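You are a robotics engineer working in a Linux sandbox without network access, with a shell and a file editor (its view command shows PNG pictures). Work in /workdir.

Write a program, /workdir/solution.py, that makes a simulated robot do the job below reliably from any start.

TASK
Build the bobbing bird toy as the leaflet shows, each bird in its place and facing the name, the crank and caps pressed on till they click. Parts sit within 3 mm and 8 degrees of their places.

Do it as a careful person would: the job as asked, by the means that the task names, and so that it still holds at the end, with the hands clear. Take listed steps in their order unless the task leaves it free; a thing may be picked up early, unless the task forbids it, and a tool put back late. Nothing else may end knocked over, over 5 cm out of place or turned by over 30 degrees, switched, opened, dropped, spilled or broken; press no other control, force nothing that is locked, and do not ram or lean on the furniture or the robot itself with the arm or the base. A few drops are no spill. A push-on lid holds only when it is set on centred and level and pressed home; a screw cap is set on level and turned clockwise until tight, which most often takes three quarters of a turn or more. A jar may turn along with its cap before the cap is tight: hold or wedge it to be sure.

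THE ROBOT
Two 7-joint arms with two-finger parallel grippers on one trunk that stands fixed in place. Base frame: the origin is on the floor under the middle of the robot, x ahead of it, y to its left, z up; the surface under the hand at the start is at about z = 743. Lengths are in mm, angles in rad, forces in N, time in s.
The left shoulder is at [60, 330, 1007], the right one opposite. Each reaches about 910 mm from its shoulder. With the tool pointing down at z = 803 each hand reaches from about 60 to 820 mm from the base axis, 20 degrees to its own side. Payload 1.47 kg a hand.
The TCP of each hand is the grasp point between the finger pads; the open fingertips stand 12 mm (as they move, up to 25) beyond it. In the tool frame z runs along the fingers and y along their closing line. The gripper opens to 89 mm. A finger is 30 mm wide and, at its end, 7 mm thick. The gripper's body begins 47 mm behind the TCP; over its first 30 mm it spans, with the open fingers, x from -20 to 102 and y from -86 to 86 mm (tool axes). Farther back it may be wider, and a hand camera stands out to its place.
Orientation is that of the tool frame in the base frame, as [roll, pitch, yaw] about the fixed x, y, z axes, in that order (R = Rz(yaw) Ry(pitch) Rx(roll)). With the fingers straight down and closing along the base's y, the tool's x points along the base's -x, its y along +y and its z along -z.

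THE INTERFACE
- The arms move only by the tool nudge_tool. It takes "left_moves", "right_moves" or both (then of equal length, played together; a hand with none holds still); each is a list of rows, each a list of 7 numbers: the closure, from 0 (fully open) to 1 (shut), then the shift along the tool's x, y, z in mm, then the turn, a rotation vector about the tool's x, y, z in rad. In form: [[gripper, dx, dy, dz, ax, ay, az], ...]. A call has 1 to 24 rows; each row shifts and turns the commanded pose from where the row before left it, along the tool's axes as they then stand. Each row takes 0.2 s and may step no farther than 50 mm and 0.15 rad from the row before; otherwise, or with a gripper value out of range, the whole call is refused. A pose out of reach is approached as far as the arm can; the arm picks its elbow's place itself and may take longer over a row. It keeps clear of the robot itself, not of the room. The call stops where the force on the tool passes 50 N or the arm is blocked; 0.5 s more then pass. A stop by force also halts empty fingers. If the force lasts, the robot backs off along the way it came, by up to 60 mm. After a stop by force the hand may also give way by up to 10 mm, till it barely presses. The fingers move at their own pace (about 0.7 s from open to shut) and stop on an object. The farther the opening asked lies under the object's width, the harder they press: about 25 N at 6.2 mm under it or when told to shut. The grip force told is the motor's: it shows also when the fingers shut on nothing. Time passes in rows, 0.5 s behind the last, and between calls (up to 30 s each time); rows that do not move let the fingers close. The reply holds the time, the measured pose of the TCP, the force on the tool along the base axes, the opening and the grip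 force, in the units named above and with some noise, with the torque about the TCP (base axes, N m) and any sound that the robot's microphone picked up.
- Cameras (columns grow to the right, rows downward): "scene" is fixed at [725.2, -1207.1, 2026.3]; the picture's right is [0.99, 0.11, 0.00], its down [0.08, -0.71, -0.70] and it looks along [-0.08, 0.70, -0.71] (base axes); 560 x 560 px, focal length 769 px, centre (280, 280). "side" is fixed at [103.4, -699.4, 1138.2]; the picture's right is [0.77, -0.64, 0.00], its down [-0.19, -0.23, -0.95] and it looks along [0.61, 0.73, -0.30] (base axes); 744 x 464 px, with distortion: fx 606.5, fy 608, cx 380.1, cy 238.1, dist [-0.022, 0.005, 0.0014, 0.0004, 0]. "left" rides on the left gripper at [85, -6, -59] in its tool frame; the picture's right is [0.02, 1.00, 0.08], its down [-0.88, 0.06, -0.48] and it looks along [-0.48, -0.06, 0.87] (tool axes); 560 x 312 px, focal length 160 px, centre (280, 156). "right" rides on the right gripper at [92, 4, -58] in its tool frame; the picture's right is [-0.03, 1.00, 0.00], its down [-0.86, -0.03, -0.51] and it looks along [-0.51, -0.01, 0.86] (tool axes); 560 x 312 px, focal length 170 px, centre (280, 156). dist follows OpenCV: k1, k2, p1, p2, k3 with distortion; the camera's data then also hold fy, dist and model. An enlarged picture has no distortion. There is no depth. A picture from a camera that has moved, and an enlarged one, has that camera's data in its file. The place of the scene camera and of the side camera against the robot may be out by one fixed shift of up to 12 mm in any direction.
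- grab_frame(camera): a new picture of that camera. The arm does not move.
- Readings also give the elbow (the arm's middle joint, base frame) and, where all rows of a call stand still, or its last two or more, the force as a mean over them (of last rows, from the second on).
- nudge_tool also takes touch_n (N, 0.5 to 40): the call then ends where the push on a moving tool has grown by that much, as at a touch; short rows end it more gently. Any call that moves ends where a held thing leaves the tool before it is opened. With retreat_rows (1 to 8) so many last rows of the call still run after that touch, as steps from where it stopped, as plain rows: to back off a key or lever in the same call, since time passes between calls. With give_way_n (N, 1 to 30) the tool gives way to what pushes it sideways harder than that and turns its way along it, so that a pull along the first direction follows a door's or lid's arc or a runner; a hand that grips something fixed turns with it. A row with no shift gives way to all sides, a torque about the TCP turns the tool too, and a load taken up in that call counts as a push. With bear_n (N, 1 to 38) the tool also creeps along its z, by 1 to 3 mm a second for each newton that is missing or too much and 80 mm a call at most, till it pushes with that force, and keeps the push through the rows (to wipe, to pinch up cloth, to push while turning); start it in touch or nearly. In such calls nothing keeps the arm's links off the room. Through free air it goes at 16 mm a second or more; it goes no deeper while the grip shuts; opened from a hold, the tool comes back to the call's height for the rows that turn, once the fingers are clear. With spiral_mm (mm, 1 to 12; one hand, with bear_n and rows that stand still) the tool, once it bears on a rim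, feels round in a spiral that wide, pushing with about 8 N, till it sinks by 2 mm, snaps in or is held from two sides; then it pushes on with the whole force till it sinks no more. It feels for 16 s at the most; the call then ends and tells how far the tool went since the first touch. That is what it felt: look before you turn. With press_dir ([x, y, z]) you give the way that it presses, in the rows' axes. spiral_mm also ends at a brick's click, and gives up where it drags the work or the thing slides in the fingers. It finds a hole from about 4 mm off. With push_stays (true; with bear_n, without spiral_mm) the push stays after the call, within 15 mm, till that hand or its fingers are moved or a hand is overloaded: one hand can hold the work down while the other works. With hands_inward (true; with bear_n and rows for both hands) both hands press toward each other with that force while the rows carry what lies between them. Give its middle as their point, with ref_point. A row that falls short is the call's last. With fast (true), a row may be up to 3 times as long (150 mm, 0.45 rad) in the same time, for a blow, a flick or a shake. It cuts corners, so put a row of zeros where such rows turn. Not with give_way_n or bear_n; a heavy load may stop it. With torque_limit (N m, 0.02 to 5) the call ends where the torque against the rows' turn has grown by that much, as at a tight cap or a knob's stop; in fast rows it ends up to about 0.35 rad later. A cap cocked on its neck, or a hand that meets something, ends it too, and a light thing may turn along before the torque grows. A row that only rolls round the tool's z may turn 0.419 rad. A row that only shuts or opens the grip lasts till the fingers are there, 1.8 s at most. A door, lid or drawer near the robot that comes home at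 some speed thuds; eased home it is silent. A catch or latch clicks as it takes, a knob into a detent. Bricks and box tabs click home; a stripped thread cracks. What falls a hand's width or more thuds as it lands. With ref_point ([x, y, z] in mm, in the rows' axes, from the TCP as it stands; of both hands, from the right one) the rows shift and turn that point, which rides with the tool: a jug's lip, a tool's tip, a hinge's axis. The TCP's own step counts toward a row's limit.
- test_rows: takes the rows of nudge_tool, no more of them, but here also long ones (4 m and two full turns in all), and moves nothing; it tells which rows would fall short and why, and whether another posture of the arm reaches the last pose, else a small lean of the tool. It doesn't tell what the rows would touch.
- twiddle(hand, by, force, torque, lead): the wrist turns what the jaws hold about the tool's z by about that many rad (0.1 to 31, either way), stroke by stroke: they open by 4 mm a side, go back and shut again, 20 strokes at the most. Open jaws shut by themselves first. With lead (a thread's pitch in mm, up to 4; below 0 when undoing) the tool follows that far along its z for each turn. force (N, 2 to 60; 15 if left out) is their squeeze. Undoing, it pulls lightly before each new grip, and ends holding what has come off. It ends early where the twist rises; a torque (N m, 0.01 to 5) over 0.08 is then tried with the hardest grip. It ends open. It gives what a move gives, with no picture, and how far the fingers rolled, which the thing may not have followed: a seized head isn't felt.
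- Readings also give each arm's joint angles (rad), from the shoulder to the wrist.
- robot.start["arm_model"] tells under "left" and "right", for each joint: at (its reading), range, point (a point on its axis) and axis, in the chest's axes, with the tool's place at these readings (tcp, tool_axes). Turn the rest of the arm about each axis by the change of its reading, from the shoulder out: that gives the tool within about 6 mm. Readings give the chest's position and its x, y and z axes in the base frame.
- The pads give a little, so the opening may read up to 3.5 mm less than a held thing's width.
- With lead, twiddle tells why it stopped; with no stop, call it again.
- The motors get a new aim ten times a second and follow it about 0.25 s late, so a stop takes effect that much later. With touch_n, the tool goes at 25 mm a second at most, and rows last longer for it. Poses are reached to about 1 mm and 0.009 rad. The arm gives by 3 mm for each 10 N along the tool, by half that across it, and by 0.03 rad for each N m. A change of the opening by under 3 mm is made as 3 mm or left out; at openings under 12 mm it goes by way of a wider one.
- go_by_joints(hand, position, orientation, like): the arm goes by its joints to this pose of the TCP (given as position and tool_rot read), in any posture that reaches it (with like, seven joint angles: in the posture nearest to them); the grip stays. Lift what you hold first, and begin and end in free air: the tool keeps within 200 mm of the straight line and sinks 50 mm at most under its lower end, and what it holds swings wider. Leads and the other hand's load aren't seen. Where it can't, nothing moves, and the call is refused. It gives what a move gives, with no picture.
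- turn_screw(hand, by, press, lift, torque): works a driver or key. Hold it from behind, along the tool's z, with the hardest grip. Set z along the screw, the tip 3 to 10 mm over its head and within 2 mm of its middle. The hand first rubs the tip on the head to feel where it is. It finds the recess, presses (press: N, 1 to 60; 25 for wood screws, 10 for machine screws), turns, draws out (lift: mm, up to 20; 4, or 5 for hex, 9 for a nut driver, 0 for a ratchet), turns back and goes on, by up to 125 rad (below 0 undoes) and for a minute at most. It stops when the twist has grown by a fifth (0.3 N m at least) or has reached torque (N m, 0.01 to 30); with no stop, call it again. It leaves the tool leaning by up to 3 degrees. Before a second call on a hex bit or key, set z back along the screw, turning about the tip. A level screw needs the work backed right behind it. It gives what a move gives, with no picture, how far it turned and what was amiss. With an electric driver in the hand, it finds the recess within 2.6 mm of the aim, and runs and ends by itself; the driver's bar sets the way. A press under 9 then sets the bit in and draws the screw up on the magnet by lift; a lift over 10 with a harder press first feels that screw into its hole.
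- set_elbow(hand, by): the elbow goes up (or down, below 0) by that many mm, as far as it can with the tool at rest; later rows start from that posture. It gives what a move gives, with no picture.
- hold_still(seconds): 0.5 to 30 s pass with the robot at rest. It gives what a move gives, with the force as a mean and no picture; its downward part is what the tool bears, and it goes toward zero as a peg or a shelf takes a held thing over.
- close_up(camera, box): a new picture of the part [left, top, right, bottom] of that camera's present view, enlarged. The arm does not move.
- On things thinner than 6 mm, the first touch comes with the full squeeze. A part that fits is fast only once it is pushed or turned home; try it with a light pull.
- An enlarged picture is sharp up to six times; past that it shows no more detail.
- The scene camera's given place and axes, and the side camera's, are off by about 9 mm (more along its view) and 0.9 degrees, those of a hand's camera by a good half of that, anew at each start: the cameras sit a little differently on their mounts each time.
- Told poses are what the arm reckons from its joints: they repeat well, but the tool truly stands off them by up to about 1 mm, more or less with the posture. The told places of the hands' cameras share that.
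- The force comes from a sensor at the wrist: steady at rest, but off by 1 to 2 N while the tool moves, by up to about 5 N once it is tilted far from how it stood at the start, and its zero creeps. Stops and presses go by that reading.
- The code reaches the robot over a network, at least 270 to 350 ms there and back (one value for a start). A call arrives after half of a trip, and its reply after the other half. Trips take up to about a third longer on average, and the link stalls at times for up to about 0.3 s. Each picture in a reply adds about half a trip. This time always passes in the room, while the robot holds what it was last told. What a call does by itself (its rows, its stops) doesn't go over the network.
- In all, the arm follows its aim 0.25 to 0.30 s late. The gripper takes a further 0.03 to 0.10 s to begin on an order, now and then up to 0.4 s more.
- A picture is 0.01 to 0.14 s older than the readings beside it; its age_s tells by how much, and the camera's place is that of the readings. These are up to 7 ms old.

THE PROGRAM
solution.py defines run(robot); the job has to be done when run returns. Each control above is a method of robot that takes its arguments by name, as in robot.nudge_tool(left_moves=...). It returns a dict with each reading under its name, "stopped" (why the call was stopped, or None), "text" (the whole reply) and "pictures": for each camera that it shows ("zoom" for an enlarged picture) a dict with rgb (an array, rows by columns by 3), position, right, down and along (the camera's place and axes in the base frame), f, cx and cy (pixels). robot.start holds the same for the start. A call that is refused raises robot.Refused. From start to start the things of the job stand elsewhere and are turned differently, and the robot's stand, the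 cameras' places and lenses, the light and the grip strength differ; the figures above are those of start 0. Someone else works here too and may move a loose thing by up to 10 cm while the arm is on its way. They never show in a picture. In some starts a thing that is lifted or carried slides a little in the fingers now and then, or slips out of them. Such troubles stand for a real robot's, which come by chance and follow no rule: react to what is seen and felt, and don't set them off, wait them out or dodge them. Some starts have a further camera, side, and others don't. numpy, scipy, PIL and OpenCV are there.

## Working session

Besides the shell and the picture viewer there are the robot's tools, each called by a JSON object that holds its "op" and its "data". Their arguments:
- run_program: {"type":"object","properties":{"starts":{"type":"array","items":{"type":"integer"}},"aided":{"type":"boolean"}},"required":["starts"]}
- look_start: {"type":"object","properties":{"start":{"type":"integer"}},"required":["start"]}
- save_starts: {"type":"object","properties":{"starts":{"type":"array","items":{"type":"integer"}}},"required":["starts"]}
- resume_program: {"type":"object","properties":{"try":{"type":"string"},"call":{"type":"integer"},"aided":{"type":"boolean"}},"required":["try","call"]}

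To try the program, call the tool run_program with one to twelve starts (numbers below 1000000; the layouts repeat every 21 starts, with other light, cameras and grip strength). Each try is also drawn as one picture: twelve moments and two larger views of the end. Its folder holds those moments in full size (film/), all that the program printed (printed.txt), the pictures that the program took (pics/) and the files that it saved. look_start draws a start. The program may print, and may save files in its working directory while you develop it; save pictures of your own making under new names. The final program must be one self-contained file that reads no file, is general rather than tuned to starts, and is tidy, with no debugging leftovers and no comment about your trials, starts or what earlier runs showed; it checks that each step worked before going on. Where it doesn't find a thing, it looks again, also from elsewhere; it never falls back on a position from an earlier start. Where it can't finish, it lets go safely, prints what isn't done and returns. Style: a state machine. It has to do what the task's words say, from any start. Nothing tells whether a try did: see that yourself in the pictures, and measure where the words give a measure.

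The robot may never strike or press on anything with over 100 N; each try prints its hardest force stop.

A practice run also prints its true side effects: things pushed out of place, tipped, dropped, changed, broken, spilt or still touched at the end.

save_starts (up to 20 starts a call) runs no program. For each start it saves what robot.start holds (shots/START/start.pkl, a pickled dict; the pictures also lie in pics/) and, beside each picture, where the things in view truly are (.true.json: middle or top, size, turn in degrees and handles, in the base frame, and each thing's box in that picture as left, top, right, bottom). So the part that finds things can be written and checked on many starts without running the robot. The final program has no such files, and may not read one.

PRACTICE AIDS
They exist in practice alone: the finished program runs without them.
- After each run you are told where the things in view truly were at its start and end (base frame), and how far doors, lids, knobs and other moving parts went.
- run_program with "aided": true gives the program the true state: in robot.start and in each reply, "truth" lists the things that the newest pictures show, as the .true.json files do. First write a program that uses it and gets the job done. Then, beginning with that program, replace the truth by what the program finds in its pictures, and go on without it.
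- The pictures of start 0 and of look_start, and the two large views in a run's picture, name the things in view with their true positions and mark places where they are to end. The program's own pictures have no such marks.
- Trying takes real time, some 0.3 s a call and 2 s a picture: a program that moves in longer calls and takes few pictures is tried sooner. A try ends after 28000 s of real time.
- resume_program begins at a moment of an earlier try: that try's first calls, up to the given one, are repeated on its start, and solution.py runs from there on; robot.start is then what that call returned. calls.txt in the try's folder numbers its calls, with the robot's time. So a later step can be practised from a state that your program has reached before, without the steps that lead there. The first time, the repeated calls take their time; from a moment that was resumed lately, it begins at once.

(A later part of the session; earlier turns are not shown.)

```bash
cd /workdir && cat src/e_arm.py src/f_bench.py
```

```text
# --------------------------------------------------------------------------- arms

UPPER_ARM, UPPER_BEND, FOREARM, FOREARM_BEND = 297.7, 0.1773, 351.2, 0.2225
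WRIST_OFFSET, TOOL_LENGTH, WIDEST_GAP = 76.0, 247.0, 88.9
JOINT_GIVE = np.array([0.3, 0.7, 1.7, 1.3, 0.3, 0.6, 3.0]) / 1e6  # rad for each N mm


def solve_joints(shoulder, tool):
    """Joint angles (elbow up, signs of the right arm) for tool poses, and how awkward each is.

    The strain is 0 well inside the arm's range and above 1 where the pose should not be asked for.
    """
    axis, x_axis = tool[..., :3, 2], tool[..., :3, 0]
    flange = tool[..., :3, 3] - TOOL_LENGTH * axis - shoulder
    hinge = unit(np.cross(Z, flange))
    for _ in range(8):
        out = unit(np.cross(axis, hinge))
        wrist = flange - WRIST_OFFSET * out
        span = np.clip(norm(wrist), 100, UPPER_ARM + FOREARM - 0.1)
        slope = angle_between(Z, wrist)
        lean = slope - np.arccos((UPPER_ARM ** 2 + span ** 2 - FOREARM ** 2) / (2 * UPPER_ARM * span)) - UPPER_BEND
        dip = slope + np.arccos((FOREARM ** 2 + span ** 2 - UPPER_ARM ** 2) / (2 * FOREARM * span)) + FOREARM_BEND
        ahead = unit(wrist * [1, 1, 0])
        side = np.cross(Z, ahead)
        forearm = np.sin(dip)[..., None] * ahead + np.cos(dip)[..., None] * Z
        bend = np.cross(forearm, axis)
        sign = np.where(dot(bend, side) < 0, -1, 1)
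        hinge, last_hinge = unit(bend) * sign[..., None], hinge
    swivel = np.arctan2(dot(np.cross(side, hinge), forearm), dot(side, hinge))
    nod = sign * angle_between(forearm, axis)
    roll = np.arctan2(dot(np.cross(out, x_axis), axis), dot(out, x_axis))
    joints = np.stack([np.arctan2(ahead[..., 1], ahead[..., 0]), lean, 0 * lean, dip - lean, swivel, nod, roll], -1)
    strain = np.max([0 * lean, (norm(wrist) - 590) / 48, (300 - norm(wrist[..., :2])) / 100, (0.6 - abs(nod)) / 0.35,
                     (abs(swivel) - 1.1) / 0.35, (abs(roll) - 2.7) / 0.32, (-nod - 1.2) / 0.3,
                     norm(hinge - last_hinge) / 0.01], axis=0)
    return joints, strain


def arm_places(shoulder, joints):
    """The tool's pose at some joint angles, and balls (middle, radius) that enclose the arm."""
    upper = shift(*shoulder) @ turn(Z * joints[0]) @ turn(Y * joints[1]) @ turn(Z * joints[2]) @ shift(52.5, 0, 293)
    fore = upper @ turn(Y * joints[3]) @ shift(-77.5, 0, 342.5) @ turn(Z * joints[4])
    tool = fore @ turn(Y * joints[5]) @ shift(-WRIST_OFFSET, 0, TOOL_LENGTH) @ turn(Z * (joints[6] + np.pi))
    balls = [(*upper[:3, 3], 100), (*fore[:3, 3], 75)]
    balls += [(*apply(fore, (0, 0, -back)), 70) for back in (70, 140, 210, 280)]
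    balls += [(*apply(tool, (0, 0, -back)), 55) for back in (120, 165, 210, 255)]
    balls += [(*apply(tool, middle), 45) for middle in ((0, 0, -5), (0, 50, -60), (0, -50, -60), (85, 0, -75))]
    return tool, np.array(balls)


def fingertip(gap):
    """How far the fingertips stand beyond the TCP at an opening."""
    return np.sqrt(55.0 ** 2 - (gap / 2 - 9) ** 2) - 29.9


def hand_bulk(gap, mount):
    """The gripper at an opening, with its camera, in the tool's axes."""
    tip, half, solids = fingertip(gap), gap / 2, []
    for side in (-1, 1):
        for width, ys, zs in ((16, (0, 7), (-42, 0)), (13, (5, 12), (-42, -11)), (16, (1, 20), (-56, -38))):
            solids.append(box((-width, width), side * (half + np.array(ys)), tip + np.array(zs)))
        links = [(half + 4, tip - 46), (half + 20, tip - 42), (half + 34, tip - 56), (64 + half / 2, -50 - half / 4),
                 (64 + half / 2, -64 - half / 4), (50, -100), (15, -80)]
        solids.append(Solid([(x, side * y, z) for x in (-16, 16) for y, z in links]))
    solids.append(Solid([(a * x, b * y, z) for a in (-1, 1) for b in (-1, 1)
                         for x, y, z in ((20, 55, -36), (38, 52, -125), (38, 40, -150))]))
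    solids += [box((-64, -30), (-22, 22), (-140, -78)), lathe([(55, -150), (55, -200)], None, sides=8)]
    camera = box((-15, 15), (-15, 15), (-28, 4)).moved(mount)
    root = box((25, 40), (-8, 8), (-135, -112))
    solids += [camera, Solid(np.vstack([root.corners, (camera.corners + 2 * camera.centre) / 3]))]
    return Bulk(solids)


def straight_way(start, goal, count):
    """Evenly spaced poses that lead from one pose to another."""
    change = inv(start) @ goal
    return [start @ shift(*change[:3, 3] * share) @ turn(rotvec(change) * share)
            for share in np.arange(1, count + 1) / count]


def play(ways, **options):
    """One call that takes one hand, or both, through poses: a row for each."""
    moves = {}
    for arm, way in ways.items():
        changes = inv(np.array([arm.aim, *way[:-1]])) @ way
        rows = np.c_[np.full(len(way), arm.closure), changes[:, :3, 3], rotvec(changes)]
        moves[arm.side + "_moves"] = rows.tolist()
    reply = next(iter(ways)).robot.nudge_tool(**moves, **options)
    for arm, way in ways.items():
        arm.note(reply)
        if arm.stopped:
            passed = [pose for pair in zip([arm.aim, *way], way) for pose in straight_way(*pair, 30)]
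            arm.aim = min(passed, key=lambda pose: np.sum(((pose - arm.pose) * [50, 50, 50, 1]) ** 2))
        else:
            arm.aim = way[-1]
        if norm(arm.force) < 4 and norm((arm.aim - arm.pose)[:3, 3]) > 6:
            LOG("AIM LOST", (arm.aim - arm.pose)[:3, 3])
            arm.aim = arm.pose


class Trouble(Exception):
    """A step did not go as it should."""


class Arm:
    """One arm, with its gripper and its camera. pose is where the tool is, aim where it is told to be."""

    def __init__(self, robot, side):
        start = robot.start
        self.robot, self.side, self.sign = robot, side, 1 if side == "left" else -1
        self.mirror = np.array([-self.sign, 1] * 3 + [-self.sign])
        self.shoulder = np.add(start["chest position"], start["arm_model"][side]["point"][0])
        self.lens = Picture(start["pictures"][side], camera_pose(start["pictures"][side]))
        self.closure, self.load, self.mat_tint, self.clicks = 0.0, None, 0.0, 0
        self.note(start)
        self.aim = self.pose
        self.told_mount = inv(self.pose) @ self.lens.pose
        self.set_mount(self.told_mount)

    def set_mount(self, mount):
        self.mount, self.hands = mount, {}

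    def hand(self, gap):
        """The gripper's bulk at an opening, and points all over it."""
        gap = int(np.clip(round(gap), 0, WIDEST_GAP))
        if gap not in self.hands:
            bulk = hand_bulk(gap, self.mount)
            points = [solid.corners for solid in bulk.solids]
            points += [np.array(solid.edge_samples(8))[:, :3] for solid in bulk.solids]
            points += [solid.skin_samples(14)[0] for solid in bulk.solids]
            points = np.vstack(points)
            self.hands[gap] = bulk, points[bulk.distance(points) > -0.5]
        return self.hands[gap]

    def outer_points(self):
        """Points all over the gripper as it is now and over what it holds, in the tool's axes."""
        held = [apply(self.load.in_hand, self.load.shape.skin)] if self.load else []
        return np.vstack([self.hand(self.gap)[1], *held])

    def view_from(self, tool):
        """A stand-in for the picture from a tool pose, to tell what would be in view."""
        view = copy.copy(self.lens)
        view.pose, view.screens = tool @ self.mount, [(self.hand(self.gap)[0], tool)]
        if self.load:
            view.screens.append((self.load.shape, tool @ self.load.in_hand))
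        return view

    def note(self, reply):
        self.pose = shift(*reply[self.side + "_position"])
        self.pose[:3, :3] = Rotation.from_euler("xyz", reply[self.side + "_tool_rot"]).as_matrix()
        self.joints = np.array(reply[self.side + "_joint angles"]) * self.mirror
        self.force, self.gap = np.array(reply[self.side + "_ft_force"]), reply[self.side + "_finger_gap"]
        self.stopped = reply["stopped"]
        self.clicks += any(sound in str(reply.get("heard")) for sound in ("snap", "click"))
        if self.load:
            self.load.pose = self.pose @ self.load.in_hand

    def strain(self, poses):
        return solve_joints(self.shoulder, poses)[1]

    def raised(self, pose, level):
        """A pose lifted to at least some height, and drawn toward the shoulder if it is then too far."""
        pose = shift(0, 0, max(level - pose[2, 3], 0)) @ pose
        inward = unit((self.shoulder - pose[:3, 3]) * [1, 1, 0])
        choices = np.array([shift(*inward * step) @ pose for step in range(0, 150, 5)])
        return choices[np.argmin(np.maximum(self.strain(choices), 1))]

    def pushing(self, pose, point, force):
        """The aim that keeps the tool in a pose although the arm gives as it pushes on a point."""
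        tool, contact = arm_places(self.shoulder, self.joints)[0], apply(inv(pose), point)
        levers = [apply(arm_places(self.shoulder, self.joints + step)[0], contact) - apply(tool, contact)
                  for step in np.eye(7) / 1e4]
        bent = arm_places(self.shoulder, self.joints + JOINT_GIVE * 1e4 * (levers @ force))[0]
        give = 0.15 * (force + pose[:3, 2] * (pose[:3, 2] @ force))
        twist = 3e-5 * np.cross(point - pose[:3, 3], force)
        return nudged(pose @ inv(tool) @ bent, [*give, *twist], (0, 0, 0))

    def glide(self, *goals, pace=30.0, **options):
        """Moves in straight lines through some poses, by so many mm a row."""
        way = []
        for start, goal in zip((self.aim, *goals), goals):
            change = inv(start) @ goal
            way += straight_way(start, goal, int(max(norm(change[:3, 3]) / pace, norm(rotvec(change)) / 0.1)) + 1)
        for first in range(0, len(way), 24):
            play({self: way[first:first + 24]}, **options)
            if self.stopped:
                break

    def move_to(self, *goals, **options):
        """Glides through free air."""
        self.glide(*goals, **options)
        if self.stopped:
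            raise Trouble("the %s hand was stopped: %s" % (self.side, self.stopped))

    def settle_at(self, goal, point, way):
        """Goes to a pose and trims it till a point that rides with the tool is true across a way."""
        aim = goal
        for allowed in (0.45, 0.55, 0.7, np.inf):
            self.move_to(aim, pace=10)
            error = point - apply(self.pose @ inv(goal), point)
            error -= way * (way @ error)
            LOG("settle", error, 1000 * rotvec(goal @ inv(self.pose)))
            if norm(error) < allowed:
                break
            aim = shift(*0.8 * error) @ aim

    def swing_to(self, goal, splits=2):
        """Goes by the joints; a swing that is refused as too wide is made in halves."""
        joints = solve_joints(self.shoulder, goal)[0]
        angles = Rotation.from_matrix(goal[:3, :3]).as_euler("xyz")
        try:
            self.note(self.robot.go_by_joints(hand=self.side, position=goal[:3, 3].tolist(),
                                              orientation=angles.tolist(), like=(joints * self.mirror).tolist()))
            self.aim = self.pose if self.stopped else goal
        except self.robot.Refused as refusal:
            if not splits:
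                raise Trouble("the %s arm: %s" % (self.side, refusal)) from refusal
            self.swing_to(arm_places(self.shoulder, (self.joints + joints) / 2)[0], splits - 1)
            self.swing_to(goal, splits - 1)
        if self.stopped:
            raise Trouble("the %s hand was stopped: %s" % (self.side, self.stopped))

    def set_gap(self, gap):
        self.closure = float(np.clip(1 - gap / WIDEST_GAP, 0, 1))
        play({self: [self.aim] * 2})

    def look(self, points, detail=0.0):
        """A picture of the part of the view that holds some points, with at least so many pixels a mm."""
        lens, camera = self.lens, self.pose @ self.mount
        local = apply(inv(camera), points)
        pixels = lens.centre + 0.5 + lens.f * local[:, :2] / np.maximum(local[:, 2:], 20)
        low, high = np.clip([pixels.min(0), pixels.max(0)], 0, lens.size)
        zoom = np.clip(detail * np.median(local[:, 2]) / lens.f, 1, 6)
        tiles = np.maximum(np.ceil((high - low) * zoom / lens.size - 0.1), 1).astype(int)
        tile = lens.size / np.clip(np.min(tiles * lens.size / np.maximum(high - low, 1)), tiles.max(), 6)
        corner = np.clip((low + high - tiles * tile) / 2, 0, np.maximum(lens.size - tiles * tile, 0))
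        shots = []
        for row, column in np.ndindex(tiles[1], tiles[0]):
            left_top = corner + tile * (column, row)
            box_ = np.minimum([left_top, left_top + tile], lens.size).ravel().tolist()
            shots.append(self.robot.close_up(camera=self.side, box=box_)["pictures"]["zoom"])
        rows = [np.hstack([shot["rgb"] for shot in shots[k:k + tiles[0]]]) for k in range(0, len(shots), tiles[0])]
        tool = camera_pose(shots[0]) @ inv(self.told_mount)
        return Picture({**shots[0], "rgb": np.vstack(rows)}, tool @ self.mount,
                       [(self.hand(self.gap)[0], tool)], self.mat_tint)


# --------------------------------------------------------------------------- the bench

WORK_PLACE = np.array([640.0, 0.0, 752.0])  # before the robot, a board's thickness above the table
HARDEST_PRESS = 41.0


class Terrain:
    """A height map, by the millimetre, of all that a hand has to stay above."""

    ORIGIN, SIZE = np.array([100, -850]), np.array([1000, 1700])

    def __init__(self, heights, bodies):
        self.heights, self.grown = np.float32(heights + np.zeros(self.SIZE, np.float32)), {}
        for bulk, pose in bodies:
            for solid in bulk.solids:
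                corners, planes = apply(pose, solid.corners)[:, :2] - self.ORIGIN, solid.planes @ inv(pose)
                low, high = np.clip([corners.min(0), corners.max(0) + 1], 0, self.SIZE).astype(int)
                x, y = np.ogrid[low[0]:high[0], low[1]:high[1]]
                top, bottom = 1e6, -1e6
                for a, b, c, d in planes:
                    level = -(a * (x + self.ORIGIN[0]) + b * (y + self.ORIGIN[1]) + d) / (c + 1e-9)
                    top, bottom = (np.minimum(top, level), bottom) if c > -1e-9 else (top, np.maximum(bottom, level))
                self.heights[x, y] = np.maximum(self.heights[x, y], np.where(top >= bottom, top, 0))

    def height(self, points, margin=0):
        """The greatest height within a margin (mm) round each point."""
        if margin not in self.grown:
            disc = cv2.getStructuringElement(cv2.MORPH_ELLIPSE, (2 * margin + 1, 2 * margin + 1))
            self.grown[margin] = cv2.dilate(self.heights, disc)
        cells = np.clip((points[..., :2] + (0.5 - self.ORIGIN)).astype(int), 0, self.SIZE - 1)
        return self.grown[margin][cells[..., 0], cells[..., 1]]

    def room(self, points, margin):
        """How far the lowest of some points stays above it."""
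        return (points[..., 2] - self.height(points, margin)).min(-1)


def surroundings(scale, leeway):
    """The room that is left to the leaflet behind the board and to whatever stands beside it."""
    depth = BOARD_HALF[0] * scale + 24 - leeway
    leaflet = [(depth + x, y, z) for y in (-260, 290) for x, z in ((0, -20), (0, 0), (143, 270), (290, 270))]
    heap = [(64 + 3 * leeway, -20), (64 + 3 * leeway, 2 * leeway), (44 + 3 * leeway, 31 + 2 * leeway)]
    return Bulk([Solid(leaflet), lathe(heap, None, -76, -450, 12), box((-250, 400), (-900, -530), (-20, 300)),
                 box((-900, 400), (555, 1000), (-20, 1500)), box((depth + 158, 600), (-900, 900), (-20, 1500))])


def ball_points(centre, radius):
    return centre + radius * unit([p for p in itertools.product((-1, 0, 1), repeat=3) if any(p)])


class Bench:
    """Both arms and what is known of the things before them; moves the hands about safely."""

    def __init__(self, robot):
        self.arms = [Arm(robot, "left"), Arm(robot, "right")]
        self.chance = np.random.default_rng(0)
        self.parts = []
        self.cramped = False  # whether the hands have to make do with less leeway
        self.set_board(shift(*WORK_PLACE), 1.0, unknown_height=115)

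    def set_board(self, pose, scale, unknown_height=0.0):
        """Notes where the board lies; until the parts are found, anything up to some height may be on it."""
        self.board, self.scale, self.fixtures = pose, scale, fixtures_shape(scale)
        slab = Bulk([box(*np.outer(BOARD_HALF * scale, (-1, 1)), (-20, 0))])
        self.floor = Terrain(pose[2, 3] - BOARD_THICKNESS * scale, [(slab, pose)])
        self.grounds = [Terrain(self.floor.heights + unknown_height, [(surroundings(scale, leeway), pose)]).heights
                        for leeway in (12, 0)]

    def other(self, arm):
        return self.arms[1 - self.arms.index(arm)]

    def bodies(self, but=()):
        """The shapes and poses of the board's fixtures and of the parts whose places are known."""
        parts = [part for part in self.parts if part.pose is not None and part not in but]
        return [(self.fixtures, self.board)] + [(part.shape, part.pose) for part in parts]

    def terrain(self, but=()):
        return Terrain(self.grounds[self.cramped], self.bodies([*but, *(arm.load for arm in self.arms)]))

    def elbow_room(self, arm, joints, other_joints):
        """The least distance between the two arms."""
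        mine, theirs = arm_places(arm.shoulder, joints)[1], arm_places(self.other(arm).shoulder, other_joints)[1]
        return np.min(norm(mine[:, None, :3] - theirs[:, :3]) - mine[:, 3:] - theirs[:, 3])

    def travel(self, arm, goal, make_room=True):
        """Takes a hand to a pose: up as far as needed, across by the joints, and down."""
        terrain, other, points = self.terrain(), self.other(arm), arm.outer_points()
        for level in np.arange(min(arm.pose[2, 3], goal[2, 3]), self.board[2, 3] + 480, 20):
            start, end = arm.raised(arm.pose, level), arm.raised(goal, level)
            now, first, last = solve_joints(arm.shoulder, np.array([arm.pose, start, end]))[0]
            way = np.linspace(arm.joints + wrap(first - now), last, 25)
            tools = np.array([arm_places(arm.shoulder, joints)[0] for joints in way])
            if terrain.room(apply(tools, points), 12).min() > 12:
                break
        else:
            raise Trouble("no free way for the %s hand" % arm.side)
        crowded = min(self.elbow_room(arm, joints, other.joints) for joints in way[::2]) < 10
        if crowded and make_room:
            self.rest(other)
        if start[2, 3] > arm.pose[2, 3] + 1:
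            arm.move_to(start)
        arm.swing_to(end)
        if end[2, 3] > goal[2, 3] + 1:
            arm.move_to(goal, pace=10, touch_n=10)

    def resting_pose(self, arm):
        """Out of the other hand's way, with the camera toward the board."""
        place = (430, self.board[1, 3] / 2 + 320 * arm.sign, self.board[2, 3] + 300)
        return frames(place, unit((-0.7, 0.7 * arm.sign, 0)), -Z) @ turn(-0.3 * Y)

    def rest(self, arm):
        if norm(arm.pose[:3, 3] - self.resting_pose(arm)[:3, 3]) > 20:
            self.travel(arm, self.resting_pose(arm), make_room=False)

    def viewpoints(self, arm, points, distance, count, tries=2500):
        """Some tool poses from which the camera sees the points past the fingers, each from another side."""
        axis = unit(np.c_[self.chance.uniform(-0.5, 0.5, (tries, 2)), -np.ones(tries)])
        tools = frames(0.0, unit(np.cross(axis, self.chance.normal(size=(tries, 3)))), axis)
        top, bottom = -np.arctan(arm.lens.centre[1] / arm.lens.f), 0.2
        aims = self.chance.normal((0, (top + bottom) / 2), (0.2, 0.08), (tries, 2))
        aims = apply(arm.mount, distance * unit(np.c_[np.tan(aims), np.ones(tries)]))
        tools[:, :3, 3] = points.mean(0) - np.einsum("nij,nj->ni", tools[:, :3, :3], aims)
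        tools = tools[arm.strain(tools) < 0.8]
        tools = tools[self.terrain().room(apply(tools, arm.hand(arm.gap)[1][::4]), 12) > 30]
        if not len(tools):
            raise Trouble("the %s hand finds no place to look from" % arm.side)
        cameras = tools @ arm.mount
        local, rays = apply(inv(cameras), points), unit(points - cameras[:, None, :3, 3])
        rise = np.arctan2(local[..., 1], local[..., 2])
        worth = (rise > top) * (rise < bottom) * np.clip(-3 * rays[..., 2] - 1.3, 0.01, 1)
        novelty, chosen = np.full(worth.shape, 2.0), []
        for _ in range(count):
            k = np.argmax(np.sum(worth * novelty, axis=1) * (1 + 0.1 * rays[..., 2].mean(1)))
            apart = norm(rays - rays[k]) + norm(tools[:, None, :3, 2] - tools[k, :3, 2])
            novelty = np.minimum(novelty, apart + 2 * (1 - worth[k]))
            chosen.append(k)
        rolls = solve_joints(arm.shoulder, tools[chosen])[0][:, 6]
        return tools[chosen][np.argsort(rolls * np.sign(rolls.mean() - arm.joints[6]))]

    def vantage(self, arm, tool, parts, points):
        """A tool pose with a free way to a given one, from which neither hand nor load hides some parts and points."""
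        terrain, bulk, tools = self.terrain(), apply(tool, arm.outer_points()), [tool]
        for rise, aside in itertools.product((0, 30), grid((-90, 90), (-90, 90), 30)):
            pose, way = shift(*aside + rise * Z) @ tool, np.linspace(0 * aside, aside, 9)[:, None] + rise * Z
            if terrain.room(bulk + way, 10).min() > 10 and arm.strain(pose) <= max(arm.strain(tool), 1):
                tools.append(pose)

        def worth(pose):
            view = arm.view_from(pose)
            shares = [exposure(view, part.shape, part.pose, self.bodies([part, arm.load])) for part in parts]
            shares.append(view.shows(points, self.bodies([*parts, arm.load])).mean() ** 2)
            return np.sum(np.sqrt(shares)) - norm((pose - tool)[:3, 3]) / 200

        return max(tools, key=worth)

    def look(self, arm, points, detail=0.0):
        picture, other = arm.look(points, detail), self.other(arm)
        picture.screens.append((other.hand(other.gap)[0], other.pose))
        return picture

    def look_at(self, arm, shape, pose, margin=12):
        return self.look(arm, np.vstack([apply(pose, shape.corners) + step for step in ball_points(0, margin)]))

    def look_round(self, centre, radius, count, detail=1.6):
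        """Pictures of a place from several sides, by the nearer of the empty hands."""
        arm = min(self.arms, key=lambda arm: (bool(arm.load), norm(centre - arm.shoulder)))
        points, pictures = ball_points(centre, radius), []
        self.rest(self.other(arm))
        arm.set_gap(WIDEST_GAP)
        for pose in self.viewpoints(arm, points, 110 + 1.4 * radius, count):
            self.travel(arm, pose)
            pictures.append(self.look(arm, points, detail))
        return pictures


def press_home(pushes, travel):
    """Pushes harder step by step till something clicks, and eases off again.

    Each push is an arm, a point and a way. The first one presses, and may go so many mm; a second holds against it.
    """
    anchors, (presser, _, inward) = {arm: arm.pose for arm, _, _ in pushes}, pushes[0]
    clicks, sideways = presser.clicks, np.zeros(3)
    for force in range(8, 70, 5):
        play({arm: straight_way(arm.aim, arm.pushing(anchors[arm], point, force * way + sideways), 3)
              for arm, point, way in pushes})
        gone = sum((arm.pose - anchors[arm])[:3, 3] @ way for arm, _, way in pushes)
        felt = -presser.force @ inward
        LOG("press", force, felt, gone, *[(arm.pose - anchors[arm])[:3, 3] for arm in anchors])
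        if presser.clicks > clicks or presser.stopped or felt > HARDEST_PRESS or gone > travel:
            break
        if len(pushes) == 1:
            sideways += 0.6 * (presser.force + felt * inward)
    play({arm: straight_way(arm.aim, arm.pose, 5) for arm in anchors})
```

```bash
cd /workdir && cat src/h_plan.py; cat dev/record.py
```

```text
# --------------------------------------------------------------------------- planning holds

HOVER = 70.0  # how high over a part the hand takes its last look
PLAY = 10.0   # how much wider than a part the fingers open
BRACE_GAP = 30.0

Hold = namedtuple("Hold", "cost part arm tool width set_down")


class Step:
    """One part's place in the toy: its pose on the frame, the way and the depth it goes in, and what takes it."""

    def __init__(self, name, frame, place, depth, host=None):
        self.name, self.frame, self.place, self.depth, self.host = name, frame, place, depth, host
        self.way, self.standoff = (-X, 8) if name == "crank" else (-Z, 20)
        self.slack = [2, 2, 0.3] + ([0.05] * 3 if name == "rod" or "bird" in name else [0.002, 0.002, 0.05])
        self.part, self.loose = None, name in ("crank", "cap")

    @property
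    def seat(self):
        return self.frame.pose @ self.place

    @property
    def inward(self):
        return self.frame.pose[:3, :3] @ self.way

    @property
    def mouth(self):
        return self.before(self.seat, 0)[:3, 3]

    def before(self, pose, by):
        """A seated pose drawn back till the part is so many mm before the mouth."""
        return shift(*-self.inward * (self.depth + by)) @ pose

    def holds(self, part):
        """Whether a part sits in this place."""
        if part.name != self.name or part.pose is None:
            return False
        off = inv(nearest_twin(part, self.seat, part.pose)) @ part.pose
        mark = part.shape.centre * (part.kind != "bird")
        spin = angle_between(off[:3, 2], Z) if part.kind in ("camshaft", "crank", "cap") else norm(rotvec(off))
        return norm(apply(off, mark) - mark) < 3 and spin < np.radians(8)


def building_steps(frame, bird_order, scale):
    """The leaflet's steps, in their order."""
    def step(name, place, depth, host=None):
        lie = frames(0.0, Y, X) if name in ("camshaft", "crank") else np.eye(4)
        return Step(name, frame, shift(*np.multiply(place, scale)) @ lie, depth * scale, host)

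    deck_top = DECK_Z + DECK_HEIGHT
    shaft = step("camshaft", (0, 0, SHAFT_Z), POST_TOP - SHAFT_Z + SHAFT_RADIUS)
    crank = step("crank", (SHOULDER, 0, SHAFT_Z), STUB_END - SHOULDER)
    deck = step("deck", (0, 0, DECK_Z), PIN_TOP - DECK_Z)
    caps = [step("cap", (x, PIN_Y, CAP_Z), PIN_TOP - CAP_Z) for x in (-PIN_X, PIN_X)]
    rods, birds = [], []
    for x, phase, paint in zip((-CAM_PITCH, 0, CAM_PITCH), CAM_PHASES, bird_order):
        foot = ROD_Z + CAM_THROW * np.sin(phase)
        rods.append(step("rod", (x, 0, foot), deck_top - foot, deck))
        birds.append(step(BIRD_NAMES[paint], (x, 0, foot + ROD_LENGTH - SOCKET_DEPTH), SOCKET_DEPTH, rods[-1]))
    return [shaft, crank, deck, *caps, *rods, *birds]


def nearest_twin(part, pose, like):
    """Of the poses in which a part looks just as in a given one, that which is turned most like another."""
    twins = pose @ part.twins
    return twins[np.argmin(norm(rotvec(inv(like) @ twins)))]


def ways_to_hold(part, scale):
    """Tool poses in the part's axes, with the widths held and what each way costs.

    A line is a middle, a closing direction, a width and a cost. A pad place tells where on the pads that
    middle comes: how far from their centre line, how far from their tips, and the cost.
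    """
    round_about = spins(Z, 24)[:, :3, 0]
    corners = [(side * 11, 4, 0.5) for side in (-1, 1)]
    if part.kind == "frame":
        lines = [((x, 0, POST_TOP - 6), line, 2 * POST_HALF, 0) for x in (-PIN_X, PIN_X) for line in (Y, -Y)]
        pads = [(0, 6, 0)]
    elif part.kind == "camshaft":
        lines = [((CAM_THROW * np.cos(phase), CAM_THROW * np.sin(phase), z), line, 2 * CAM_RADIUS, abs(z) / 25)
                 for z, phase in zip((-CAM_PITCH, 0, CAM_PITCH), CAM_PHASES) for line in round_about]
        pads = [(0, 10, 0), (0, 6, 0.2)]
    elif part.kind == "crank":
        lines = [(Z * CRANK_THICKNESS / 2, line, 2 * CRANK_RADIUS, 0) for line in round_about]
        lines += [(Z * CRANK_THICKNESS / 2 + 12 * out, line, CRANK_THICKNESS, 2)
                  for out in round_about[::4] for line in (Z, -Z)]
        pads = [(10, 10, 0), (-10, 10, 0), (0, 4, 0.5), *corners]
    elif part.kind == "deck":
        lines = [((x, 0, DECK_HEIGHT / 2), line, 2 * DECK_HALF[1], (x / 40) ** 2)
                 for x in (-55, -30, 0, 30, 55) for line in (Y, -Y)]
        lines += [((0, y, DECK_HEIGHT / 2), line, DECK_HEIGHT, 1) for y in (-18, 18) for line in (Z, -Z)]
        pads = [(0, 5.5, 0), (0, 2, 0.2), (0, -4.3, 2.5), *corners]
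    elif part.kind == "cap":
        lines = [(Z * 7.5, X, 2 * CAP_RADIUS, 0), (Z * 9, X, 2 * CAP_RADIUS, 0.4), (Z * 9.7, Z, CAP_HEIGHT, 2)]
        pads = [(0, 5, 0), (6, 3, 0.25), (-6, 3, 0.25), *corners]
    elif part.kind == "rod":
        lines = [(Z * (ROD_LENGTH - 9), X, 2 * ROD_HALF, 0), (Z * ROD_LENGTH / 2, Z, ROD_LENGTH, 2)]
        pads = [(0, 10, 0), (0, 3, 0.4), (12.5, 2.3, 0.6), (-12.5, 2.3, 0.6)]
    else:
        lines = [((0, -1, 27.5), side * np.array([np.cos(roll), 0, np.sin(roll)]), 2 * BIRD_HALF + 8 * roll ** 2,
                  2 * abs(roll)) for roll in np.radians(range(-30, 31, 10)) for side in (-1, 1)]
        lines += [((0, 2.3, 39.4), line, 72.8, 4) for line in (Y, -Y)] + [(Z * 8.5, line, 20.4, 2) for line in (Y, -Y)]
        pads = [(0, 10, 0), (0, 5, 0.3), *corners]
    tools, widths, costs = [], [], []
    for (middle, line, width, line_cost), (across, deep, pad_cost) in itertools.product(lines, pads):
        axes = spins(line, 36)[:, :3, :3] @ unit(np.cross(line, Z if abs(line[2]) < 0.9 else X))
        poses = frames(np.multiply(middle, scale), np.cross(line, axes), axes)
        tools += list(poses @ shift(-across, 0, deep - fingertip(width * scale)))
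        widths += [width * scale] * len(axes)
        costs += [line_cost + pad_cost] * len(axes)
    return np.array(tools), np.array(widths), np.array(costs)


def clear_of(shape, arm, grasps, widths, costs):
    """Those ways to hold a shape in which the opened hand doesn't touch it."""
    points = np.vstack([shape.skin[::len(shape.skin) // int(6 * shape.radius) + 1], shape.corners[::3]])
    clear = np.zeros(len(grasps), bool)
    for width in np.unique(widths):
        for batch in np.array_split(np.flatnonzero(widths == width), 20):
            clear[batch] = arm.hand(width + PLAY)[0].distance(apply(inv(grasps[batch]), points)).min(1) > 3
    return grasps[clear], widths[clear], costs[clear]


def backed_off(tools, by):
    """Tool poses moved as nearly upward as goes with the pads staying in their planes."""
    tools, line = tools.copy(), tools[..., :3, 1]
    tools[..., :3, 3] += by * unit(Z - line * line[..., 2:])
    return tools


def hovering(tools):
    return shift(0, 0, HOVER - 25) @ backed_off(tools, 25)


def from_above(tools, lenient):
    return (tools[..., 2, 2] < -0.42 + 0.08 * lenient) & (abs(tools[..., 2, 1]) < 0.58 + 0.08 * lenient)


def awkwardness(arm, tools, widths, terrain, lenient=False):
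    """What it costs to close or open the fingers at each of some tool poses; infinite where it can't be done."""
    most_strain, least = (1.15, 0) if lenient else (1.0, 2)
    costs = np.full(tools.shape[:-2], np.inf)
    upright = from_above(tools, lenient)
    tools, widths = tools[upright], np.broadcast_to(widths, upright.shape)[upright].round()
    strain = np.maximum(arm.strain(tools), arm.strain(hovering(tools)))
    cost = np.where(strain < most_strain, strain ** 2 + angle_between(tools[:, :3, 2], -Z) + abs(tools[:, 2, 1]), np.inf)
    for width in np.unique(widths):
        shut, wide = arm.hand(width)[1], arm.hand(width + PLAY)[1]
        for points, margin, lift, price in ((wide[::12], least, 0, np.inf), (shut, least, 0, np.inf),
                                            (wide, least, 0, np.inf), (wide[::3], least, 25, np.inf), (wide, 5, 0, 0.4)):
            left = np.flatnonzero((widths == width) & np.isfinite(cost))
            for batch in np.array_split(left, len(left) // 500 + 1):
                cost[batch[terrain.room(apply(backed_off(tools[batch], lift), points), margin) < 0]] += price
    costs[upright] = cost
    return costs


def free_spots(bench, part):
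    """Roomy places on the board, away from the frame's ends: one handy for each arm and one for both."""
    frame = bench.parts[0]
    work_room = Bulk([box((-170, 170), (-55, 55), (0, 50))])
    heights = Terrain(bench.terrain([part]).heights, [(work_room, frame.pose)]).heights
    spots = apply(bench.board, grid((-120, 80), (-300, 300), 10))
    bare = np.uint8(abs(heights - bench.board[2, 3]) < 1)
    room = Terrain(cv2.distanceTransform(bare, cv2.DIST_L2, 5), []).height(spots)
    reaches = [norm(spots - arm.shoulder) for arm in bench.arms]
    return spots[list({np.argmax(10 * np.minimum(room, part.shape.radius + 25) - np.maximum(reach, 620) + room / 10)
                       for reach in (*reaches, np.max(reaches, axis=0))})]


def resting_poses(bench, part):
    """Poses in which a part may be put down: upright, or on the side that is now below."""
    below = np.argmax([np.max(-(part.pose @ part.twins)[:, 2, :3] @ side) for side in part.undersides])
    poses = np.concatenate([part.lying(part.undersides[k]) for k in {0, below}])
    return np.concatenate([shift(*spot) @ poses[::len(poses) // 49 + 1] for spot in free_spots(bench, part)])


class Holds:
    """The ways to hold a part for a step, and what each costs by arm, twin and grasp."""

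    def __init__(self, bench, part, step, ignoring=()):
        self.bench, self.part, self.step, self.terrain = bench, part, step, bench.terrain([part, *ignoring])
        self.grasps, self.widths, self.costs = clear_of(part.shape, bench.arms[0], *ways_to_hold(part, bench.scale))
        self.taking, self.seating = self.prices(part.pose), self.prices(step.seat).min(1, keepdims=True)
        if part.kind == "crank":
            outside, (bracer, _, _, brace) = step.before(step.seat, step.standoff), plan_brace(bench, self.terrain)
            self.seating = np.maximum(self.seating, self.prices(outside))
            self.seating[bench.arms.index(bracer)] = np.inf
            if brace is None or self.terrain.room(apply(outside, part.shape.skin), 4) < 2:
                self.seating[:] = np.inf

    def prices(self, pose, which=slice(None)):
        tools = (pose @ self.part.twins)[:, None] @ self.grasps[which]
        return np.array([awkwardness(arm, tools, self.widths[which], self.terrain, self.bench.cramped)
                         for arm in self.bench.arms]) + self.costs[which] / 2

    def promising(self, pose, prices):
        """The cheapest grasps among those that keep the fingers above the board as the part lies in a pose."""
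        tools = (pose @ self.part.twins)[:, None] @ self.grasps
        x, y, z, height = np.moveaxis(tools[..., 2, :], -1, 0)
        lowest = height + z * fingertip(self.widths) - 16 * abs(x) - abs(y) * self.widths / 2
        good = np.any(from_above(tools, self.bench.cramped) & (lowest > self.bench.board[2, 3]), axis=0)
        return np.argsort(np.where(good, prices.min((0, 1)), np.inf))[:100]

    def cheapest(self, totals, set_down=None):
        hand, twin, k = np.unravel_index(totals.argmin(), totals.shape)
        tool = self.part.pose @ self.part.twins[twin] @ self.grasps[k]
        return Hold(totals.min(), self.part, self.bench.arms[hand], tool, self.widths[k], set_down)

    def best(self):
        """The best hold that takes the part to its seat or, where no single one does that well, to a better place."""
        direct = self.cheapest(self.taking + self.seating)
        if direct.cost < 4 or np.isinf(self.taking.min() + self.seating.min()):
            return direct
        return min(direct, self.aside(direct.cost), key=lambda hold: hold.cost)

    def aside(self, limit=np.inf):
        """The best hold that puts the part down where it is good to take anew."""
        part, best = self.part, self.cheapest(self.taking + np.inf)
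        places = [(pose, 2 + 20 * (part.kind == "camshaft")) for pose in resting_poses(self.bench, part)]
        if part.kind == "camshaft":
            places = [(pose, 2) for pose in self.step.seat @ spins(Z, 24)] + places
        for pose, price in places:
            first, last = self.promising(pose, self.taking), self.promising(pose, self.seating)
            totals = np.full(self.taking.shape, np.inf)
            totals[..., first] = self.taking[..., first] + self.prices(pose, first).min(1, keepdims=True) + price
            if totals.min() < min(best.cost, limit):
                onward = np.min(self.prices(pose, last) + self.seating[..., last])
                to_right = angle_between((pose @ part.twins)[:, 2, :3], self.step.seat[2, :3]).min()
                hold = self.cheapest(totals + min(onward, 15 + 6 * to_right + 2 * self.bench.chance.random()), pose)
                best = min(best, hold, key=lambda hold: hold.cost)
        return best


def toy_slides(bench, members):
    """Holds on a post that slide the toy to free places on the board, the nearest first."""
    frame = bench.parts[0]
    start, toy, terrain = frame.pose, joined(frame, members), bench.terrain([frame, *members])
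    grasps, widths, _ = clear_of(toy, bench.arms[0], *ways_to_hold(frame, bench.scale))
    moves = [[*aside, 0, 0, angle] for aside in grid((-120, 80), (-120, 120), 40) for angle in (0, -0.4, 0.4)]
    for move in sorted(moves, key=lambda move: norm(move[:2]) + 100 * abs(move[5]))[1:]:
        pose = nudged(start, move, (0, 0, 0))
        swept = apply(np.array(straight_way(start, pose, 8)[1:]), toy.skin)
        borne = bench.floor.height(apply(pose, grid((-80, 80), (-30, 30), 20))).min() > bench.board[2, 3] - 1
        if borne and terrain.room(swept, 5).min() > -3:
            costs = np.array([awkwardness(arm, np.array([start @ grasps, pose @ grasps]), widths, terrain).sum(0)
                              for arm in bench.arms])
            hand, k = np.unravel_index(costs.argmin(), costs.shape)
            if np.isfinite(costs.min()):
                yield Hold(costs.min(), frame, bench.arms[hand], start @ grasps[k], widths[k], pose)


def poking_pose(arm, point, way, gap, terrain):
    """A tool pose that has the fingertips on a point, to push or to bear along a way; None if there is no room."""
    tip, choices = fingertip(gap), []
    if way[2] < -0.9:
        for heading, lean in itertools.product(spins(Z, 24), np.radians([0, -10, 10, -20, 20, -30, 30])):
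            pose = frames(point, heading[:3, 0], -Z) @ turn(Y * lean, (0, 0, 8))
            choices.append((pose @ shift(0, 0, -tip), 2 * abs(lean)))
    else:
        leans, rolls = np.radians([12, 20, 30]), np.radians([0, -10, 10, -20, 20])
        for side, lean, roll in itertools.product((-1, 1), leans, rolls):
            pose = frames(point, -side * unit(way * [1, 1, 0]), -Z) @ turn(X * roll) @ turn(-Y * side * lean)
            choices.append((pose @ shift(side * 15, 0, 2 - tip), 0.3 * (side < 0)))
    tools, costs = map(np.array, zip(*choices))
    costs = costs + np.max([awkwardness(arm, shift(*-way * back) @ tools, gap, terrain) for back in (8, 14)], axis=0)
    return tools[costs.argmin()] if np.isfinite(costs.min()) else None


def plan_brace(bench, terrain):
    """The arm, point, way and tool pose that hold the far post against a push on the crank."""
    frame = bench.parts[0].pose
    point, way = apply(frame, np.array([-POST_OUTER, 0, SHAFT_Z]) * bench.scale), frame[:3, 0]
    arm = min(bench.arms, key=lambda arm: arm.shoulder @ way)
    return arm, point, way, poking_pose(arm, point, way, BRACE_GAP, terrain)


import pickle as _pickle, time as _time, traceback as _tb
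import resource as _res
class _Stream:
    def __init__(s): s.f = open('calls.pkl', 'wb')
    def append(s, x): _pickle.dump(x, s.f); s.f.flush()
class _Rec:
    def __init__(s, robot):
        s._r = robot; s.start = robot.start; s.Refused = robot.Refused; s.log = _Stream(); s.f = open('log.txt', 'w'); s.t = 0; s.n = 0
    def __getattr__(s, name):
        def call(**kw):
            s.n += 1
            try: r = getattr(s._r, name)(**kw)
            except s._r.Refused as e:
                s.log.append((name, kw, str(e))); s.f.write(f'{s.n} {name} REFUSED {e}\n'); raise
            c = dict(r); c['pictures'] = {k: {**v, 'rgb': cv2.imencode('.png', np.asarray(v['rgb'], np.uint8), [cv2.IMWRITE_PNG_COMPRESSION, 1])[1]} for k, v in r.get('pictures', {}).items()}
            s.log.append((name, kw, c))
            if 'left_position' in r:
                s.t = r['time_s']; h = kw.get('hand') or ('left' if 'left_moves' in kw else 'right')
                o = {k: v for k, v in kw.items() if k not in ('hand', 'position', 'orientation', 'like', 'left_moves', 'right_moves', 'press_dir')}
                extra = {k: str(v)[:90] for k, v in r.items() if not k.startswith(('left', 'right', 'chest', 'time_s', 'text', 'pictures', 'truth')) and v}
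                s.f.write(f"  [{s.n}] {s.t:.0f}s {name[:5]} {h[0]} {np.round(r[h+'_position'],1).tolist()} F{np.round(r[h+'_ft_force'],1).tolist()} gap {r[h+'_finger_gap']} {o or ''} {extra or ''}\n"); s.f.flush()
            return r
        return call
_run = run
_REC = None
def LOG(*a):
    if _REC: _REC.f.write(f'[{_REC.n}] ' + ' '.join(str(np.round(x, 2)) if isinstance(x, (np.ndarray, float)) else str(x) for x in a) + '\n'); _REC.f.flush()
KEEP = {}
def run(robot):
    global _REC
    np.set_printoptions(suppress=True, linewidth=200)
    _REC = _Rec(robot); t0 = _time.time()
    try: _run(_REC)
    except Exception: LOG(_tb.format_exc()); print(_tb.format_exc()[-900:])
    finally:
        print('sim %.0f s, real %.0f s, cpu %.0f s, calls %d, peak %d MB' % (_REC.t, _time.time() - t0, _time.process_time(), _REC.n, _res.getrusage(_res.RUSAGE_SELF).ru_maxrss // 1024))
        _pickle.dump(dict(start=robot.start, keep=KEEP), open('rec.pkl', 'wb'))
def SHOW(pictures, shape, pose, screens=()):
    for j, pic in enumerate(pictures):
        k = 2 if pic.size[0] < 600 else 1
        im = cv2.resize((np.clip((pic.rgb[:, :, ::-1] / np.float32(255)) ** 0.8, 0, 1) * 255).astype(np.uint8), None, fx=k, fy=k, interpolation=cv2.INTER_CUBIC)
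        P = (Outline(pic, shape, pose, screens).pixels + .5) * k - .5
        for p in P: cv2.circle(im, (int(p[0] * 16), int(p[1] * 16)), 20, (255, 255, 0), -1, cv2.LINE_AA, 4)
        if len(P):
            a = np.maximum(P.min(0) - 90, 0).astype(int); b = (P.max(0) + 90).astype(int); im = im[a[1]:b[1], a[0]:b[0]]
        _REC.shown = getattr(_REC, '__dict__').get('shown', 0) + 1; cv2.imwrite(f's{_REC.n:03d}_{_REC.shown:03d}.jpg', im)
def DUMP(job, state):
    if state.name not in ('PLAN', 'GRASP', 'CARRY', 'LINE_UP', 'INSERT', 'RECOVER', 'CHECK', 'INSPECT', 'PRESS', 'FIND_PARTS', 'SET_DOWN'): return
    b = job.bench; idx = lambda p: None if p is None else b.parts.index(p)
    KEEP[_REC.n, state.name] = _pickle.loads(_pickle.dumps(dict(board=b.board, scale=b.scale, parts=[(p.kind, p.paint if p.kind == 'bird' else None, p.pose, p.in_hand) for p in b.parts],
        arms=[(a.mount, a.told_mount, a.mat_tint, a.closure, idx(a.load), a.shoulder, a.lens.f) for a in b.arms], goal=job.goal,
        steps=job.steps and [(s.name, idx(s.part), s.loose) for s in job.steps], step=job.step and job.steps.index(job.step),
        hold=job.hold and (job.hold.cost, idx(job.hold.part), b.arms.index(job.hold.arm), *job.hold[3:]))))
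def TEST(step): return step.name == 'red bird' and _REC.start['left_position'][0] % 1 < 0.35
```

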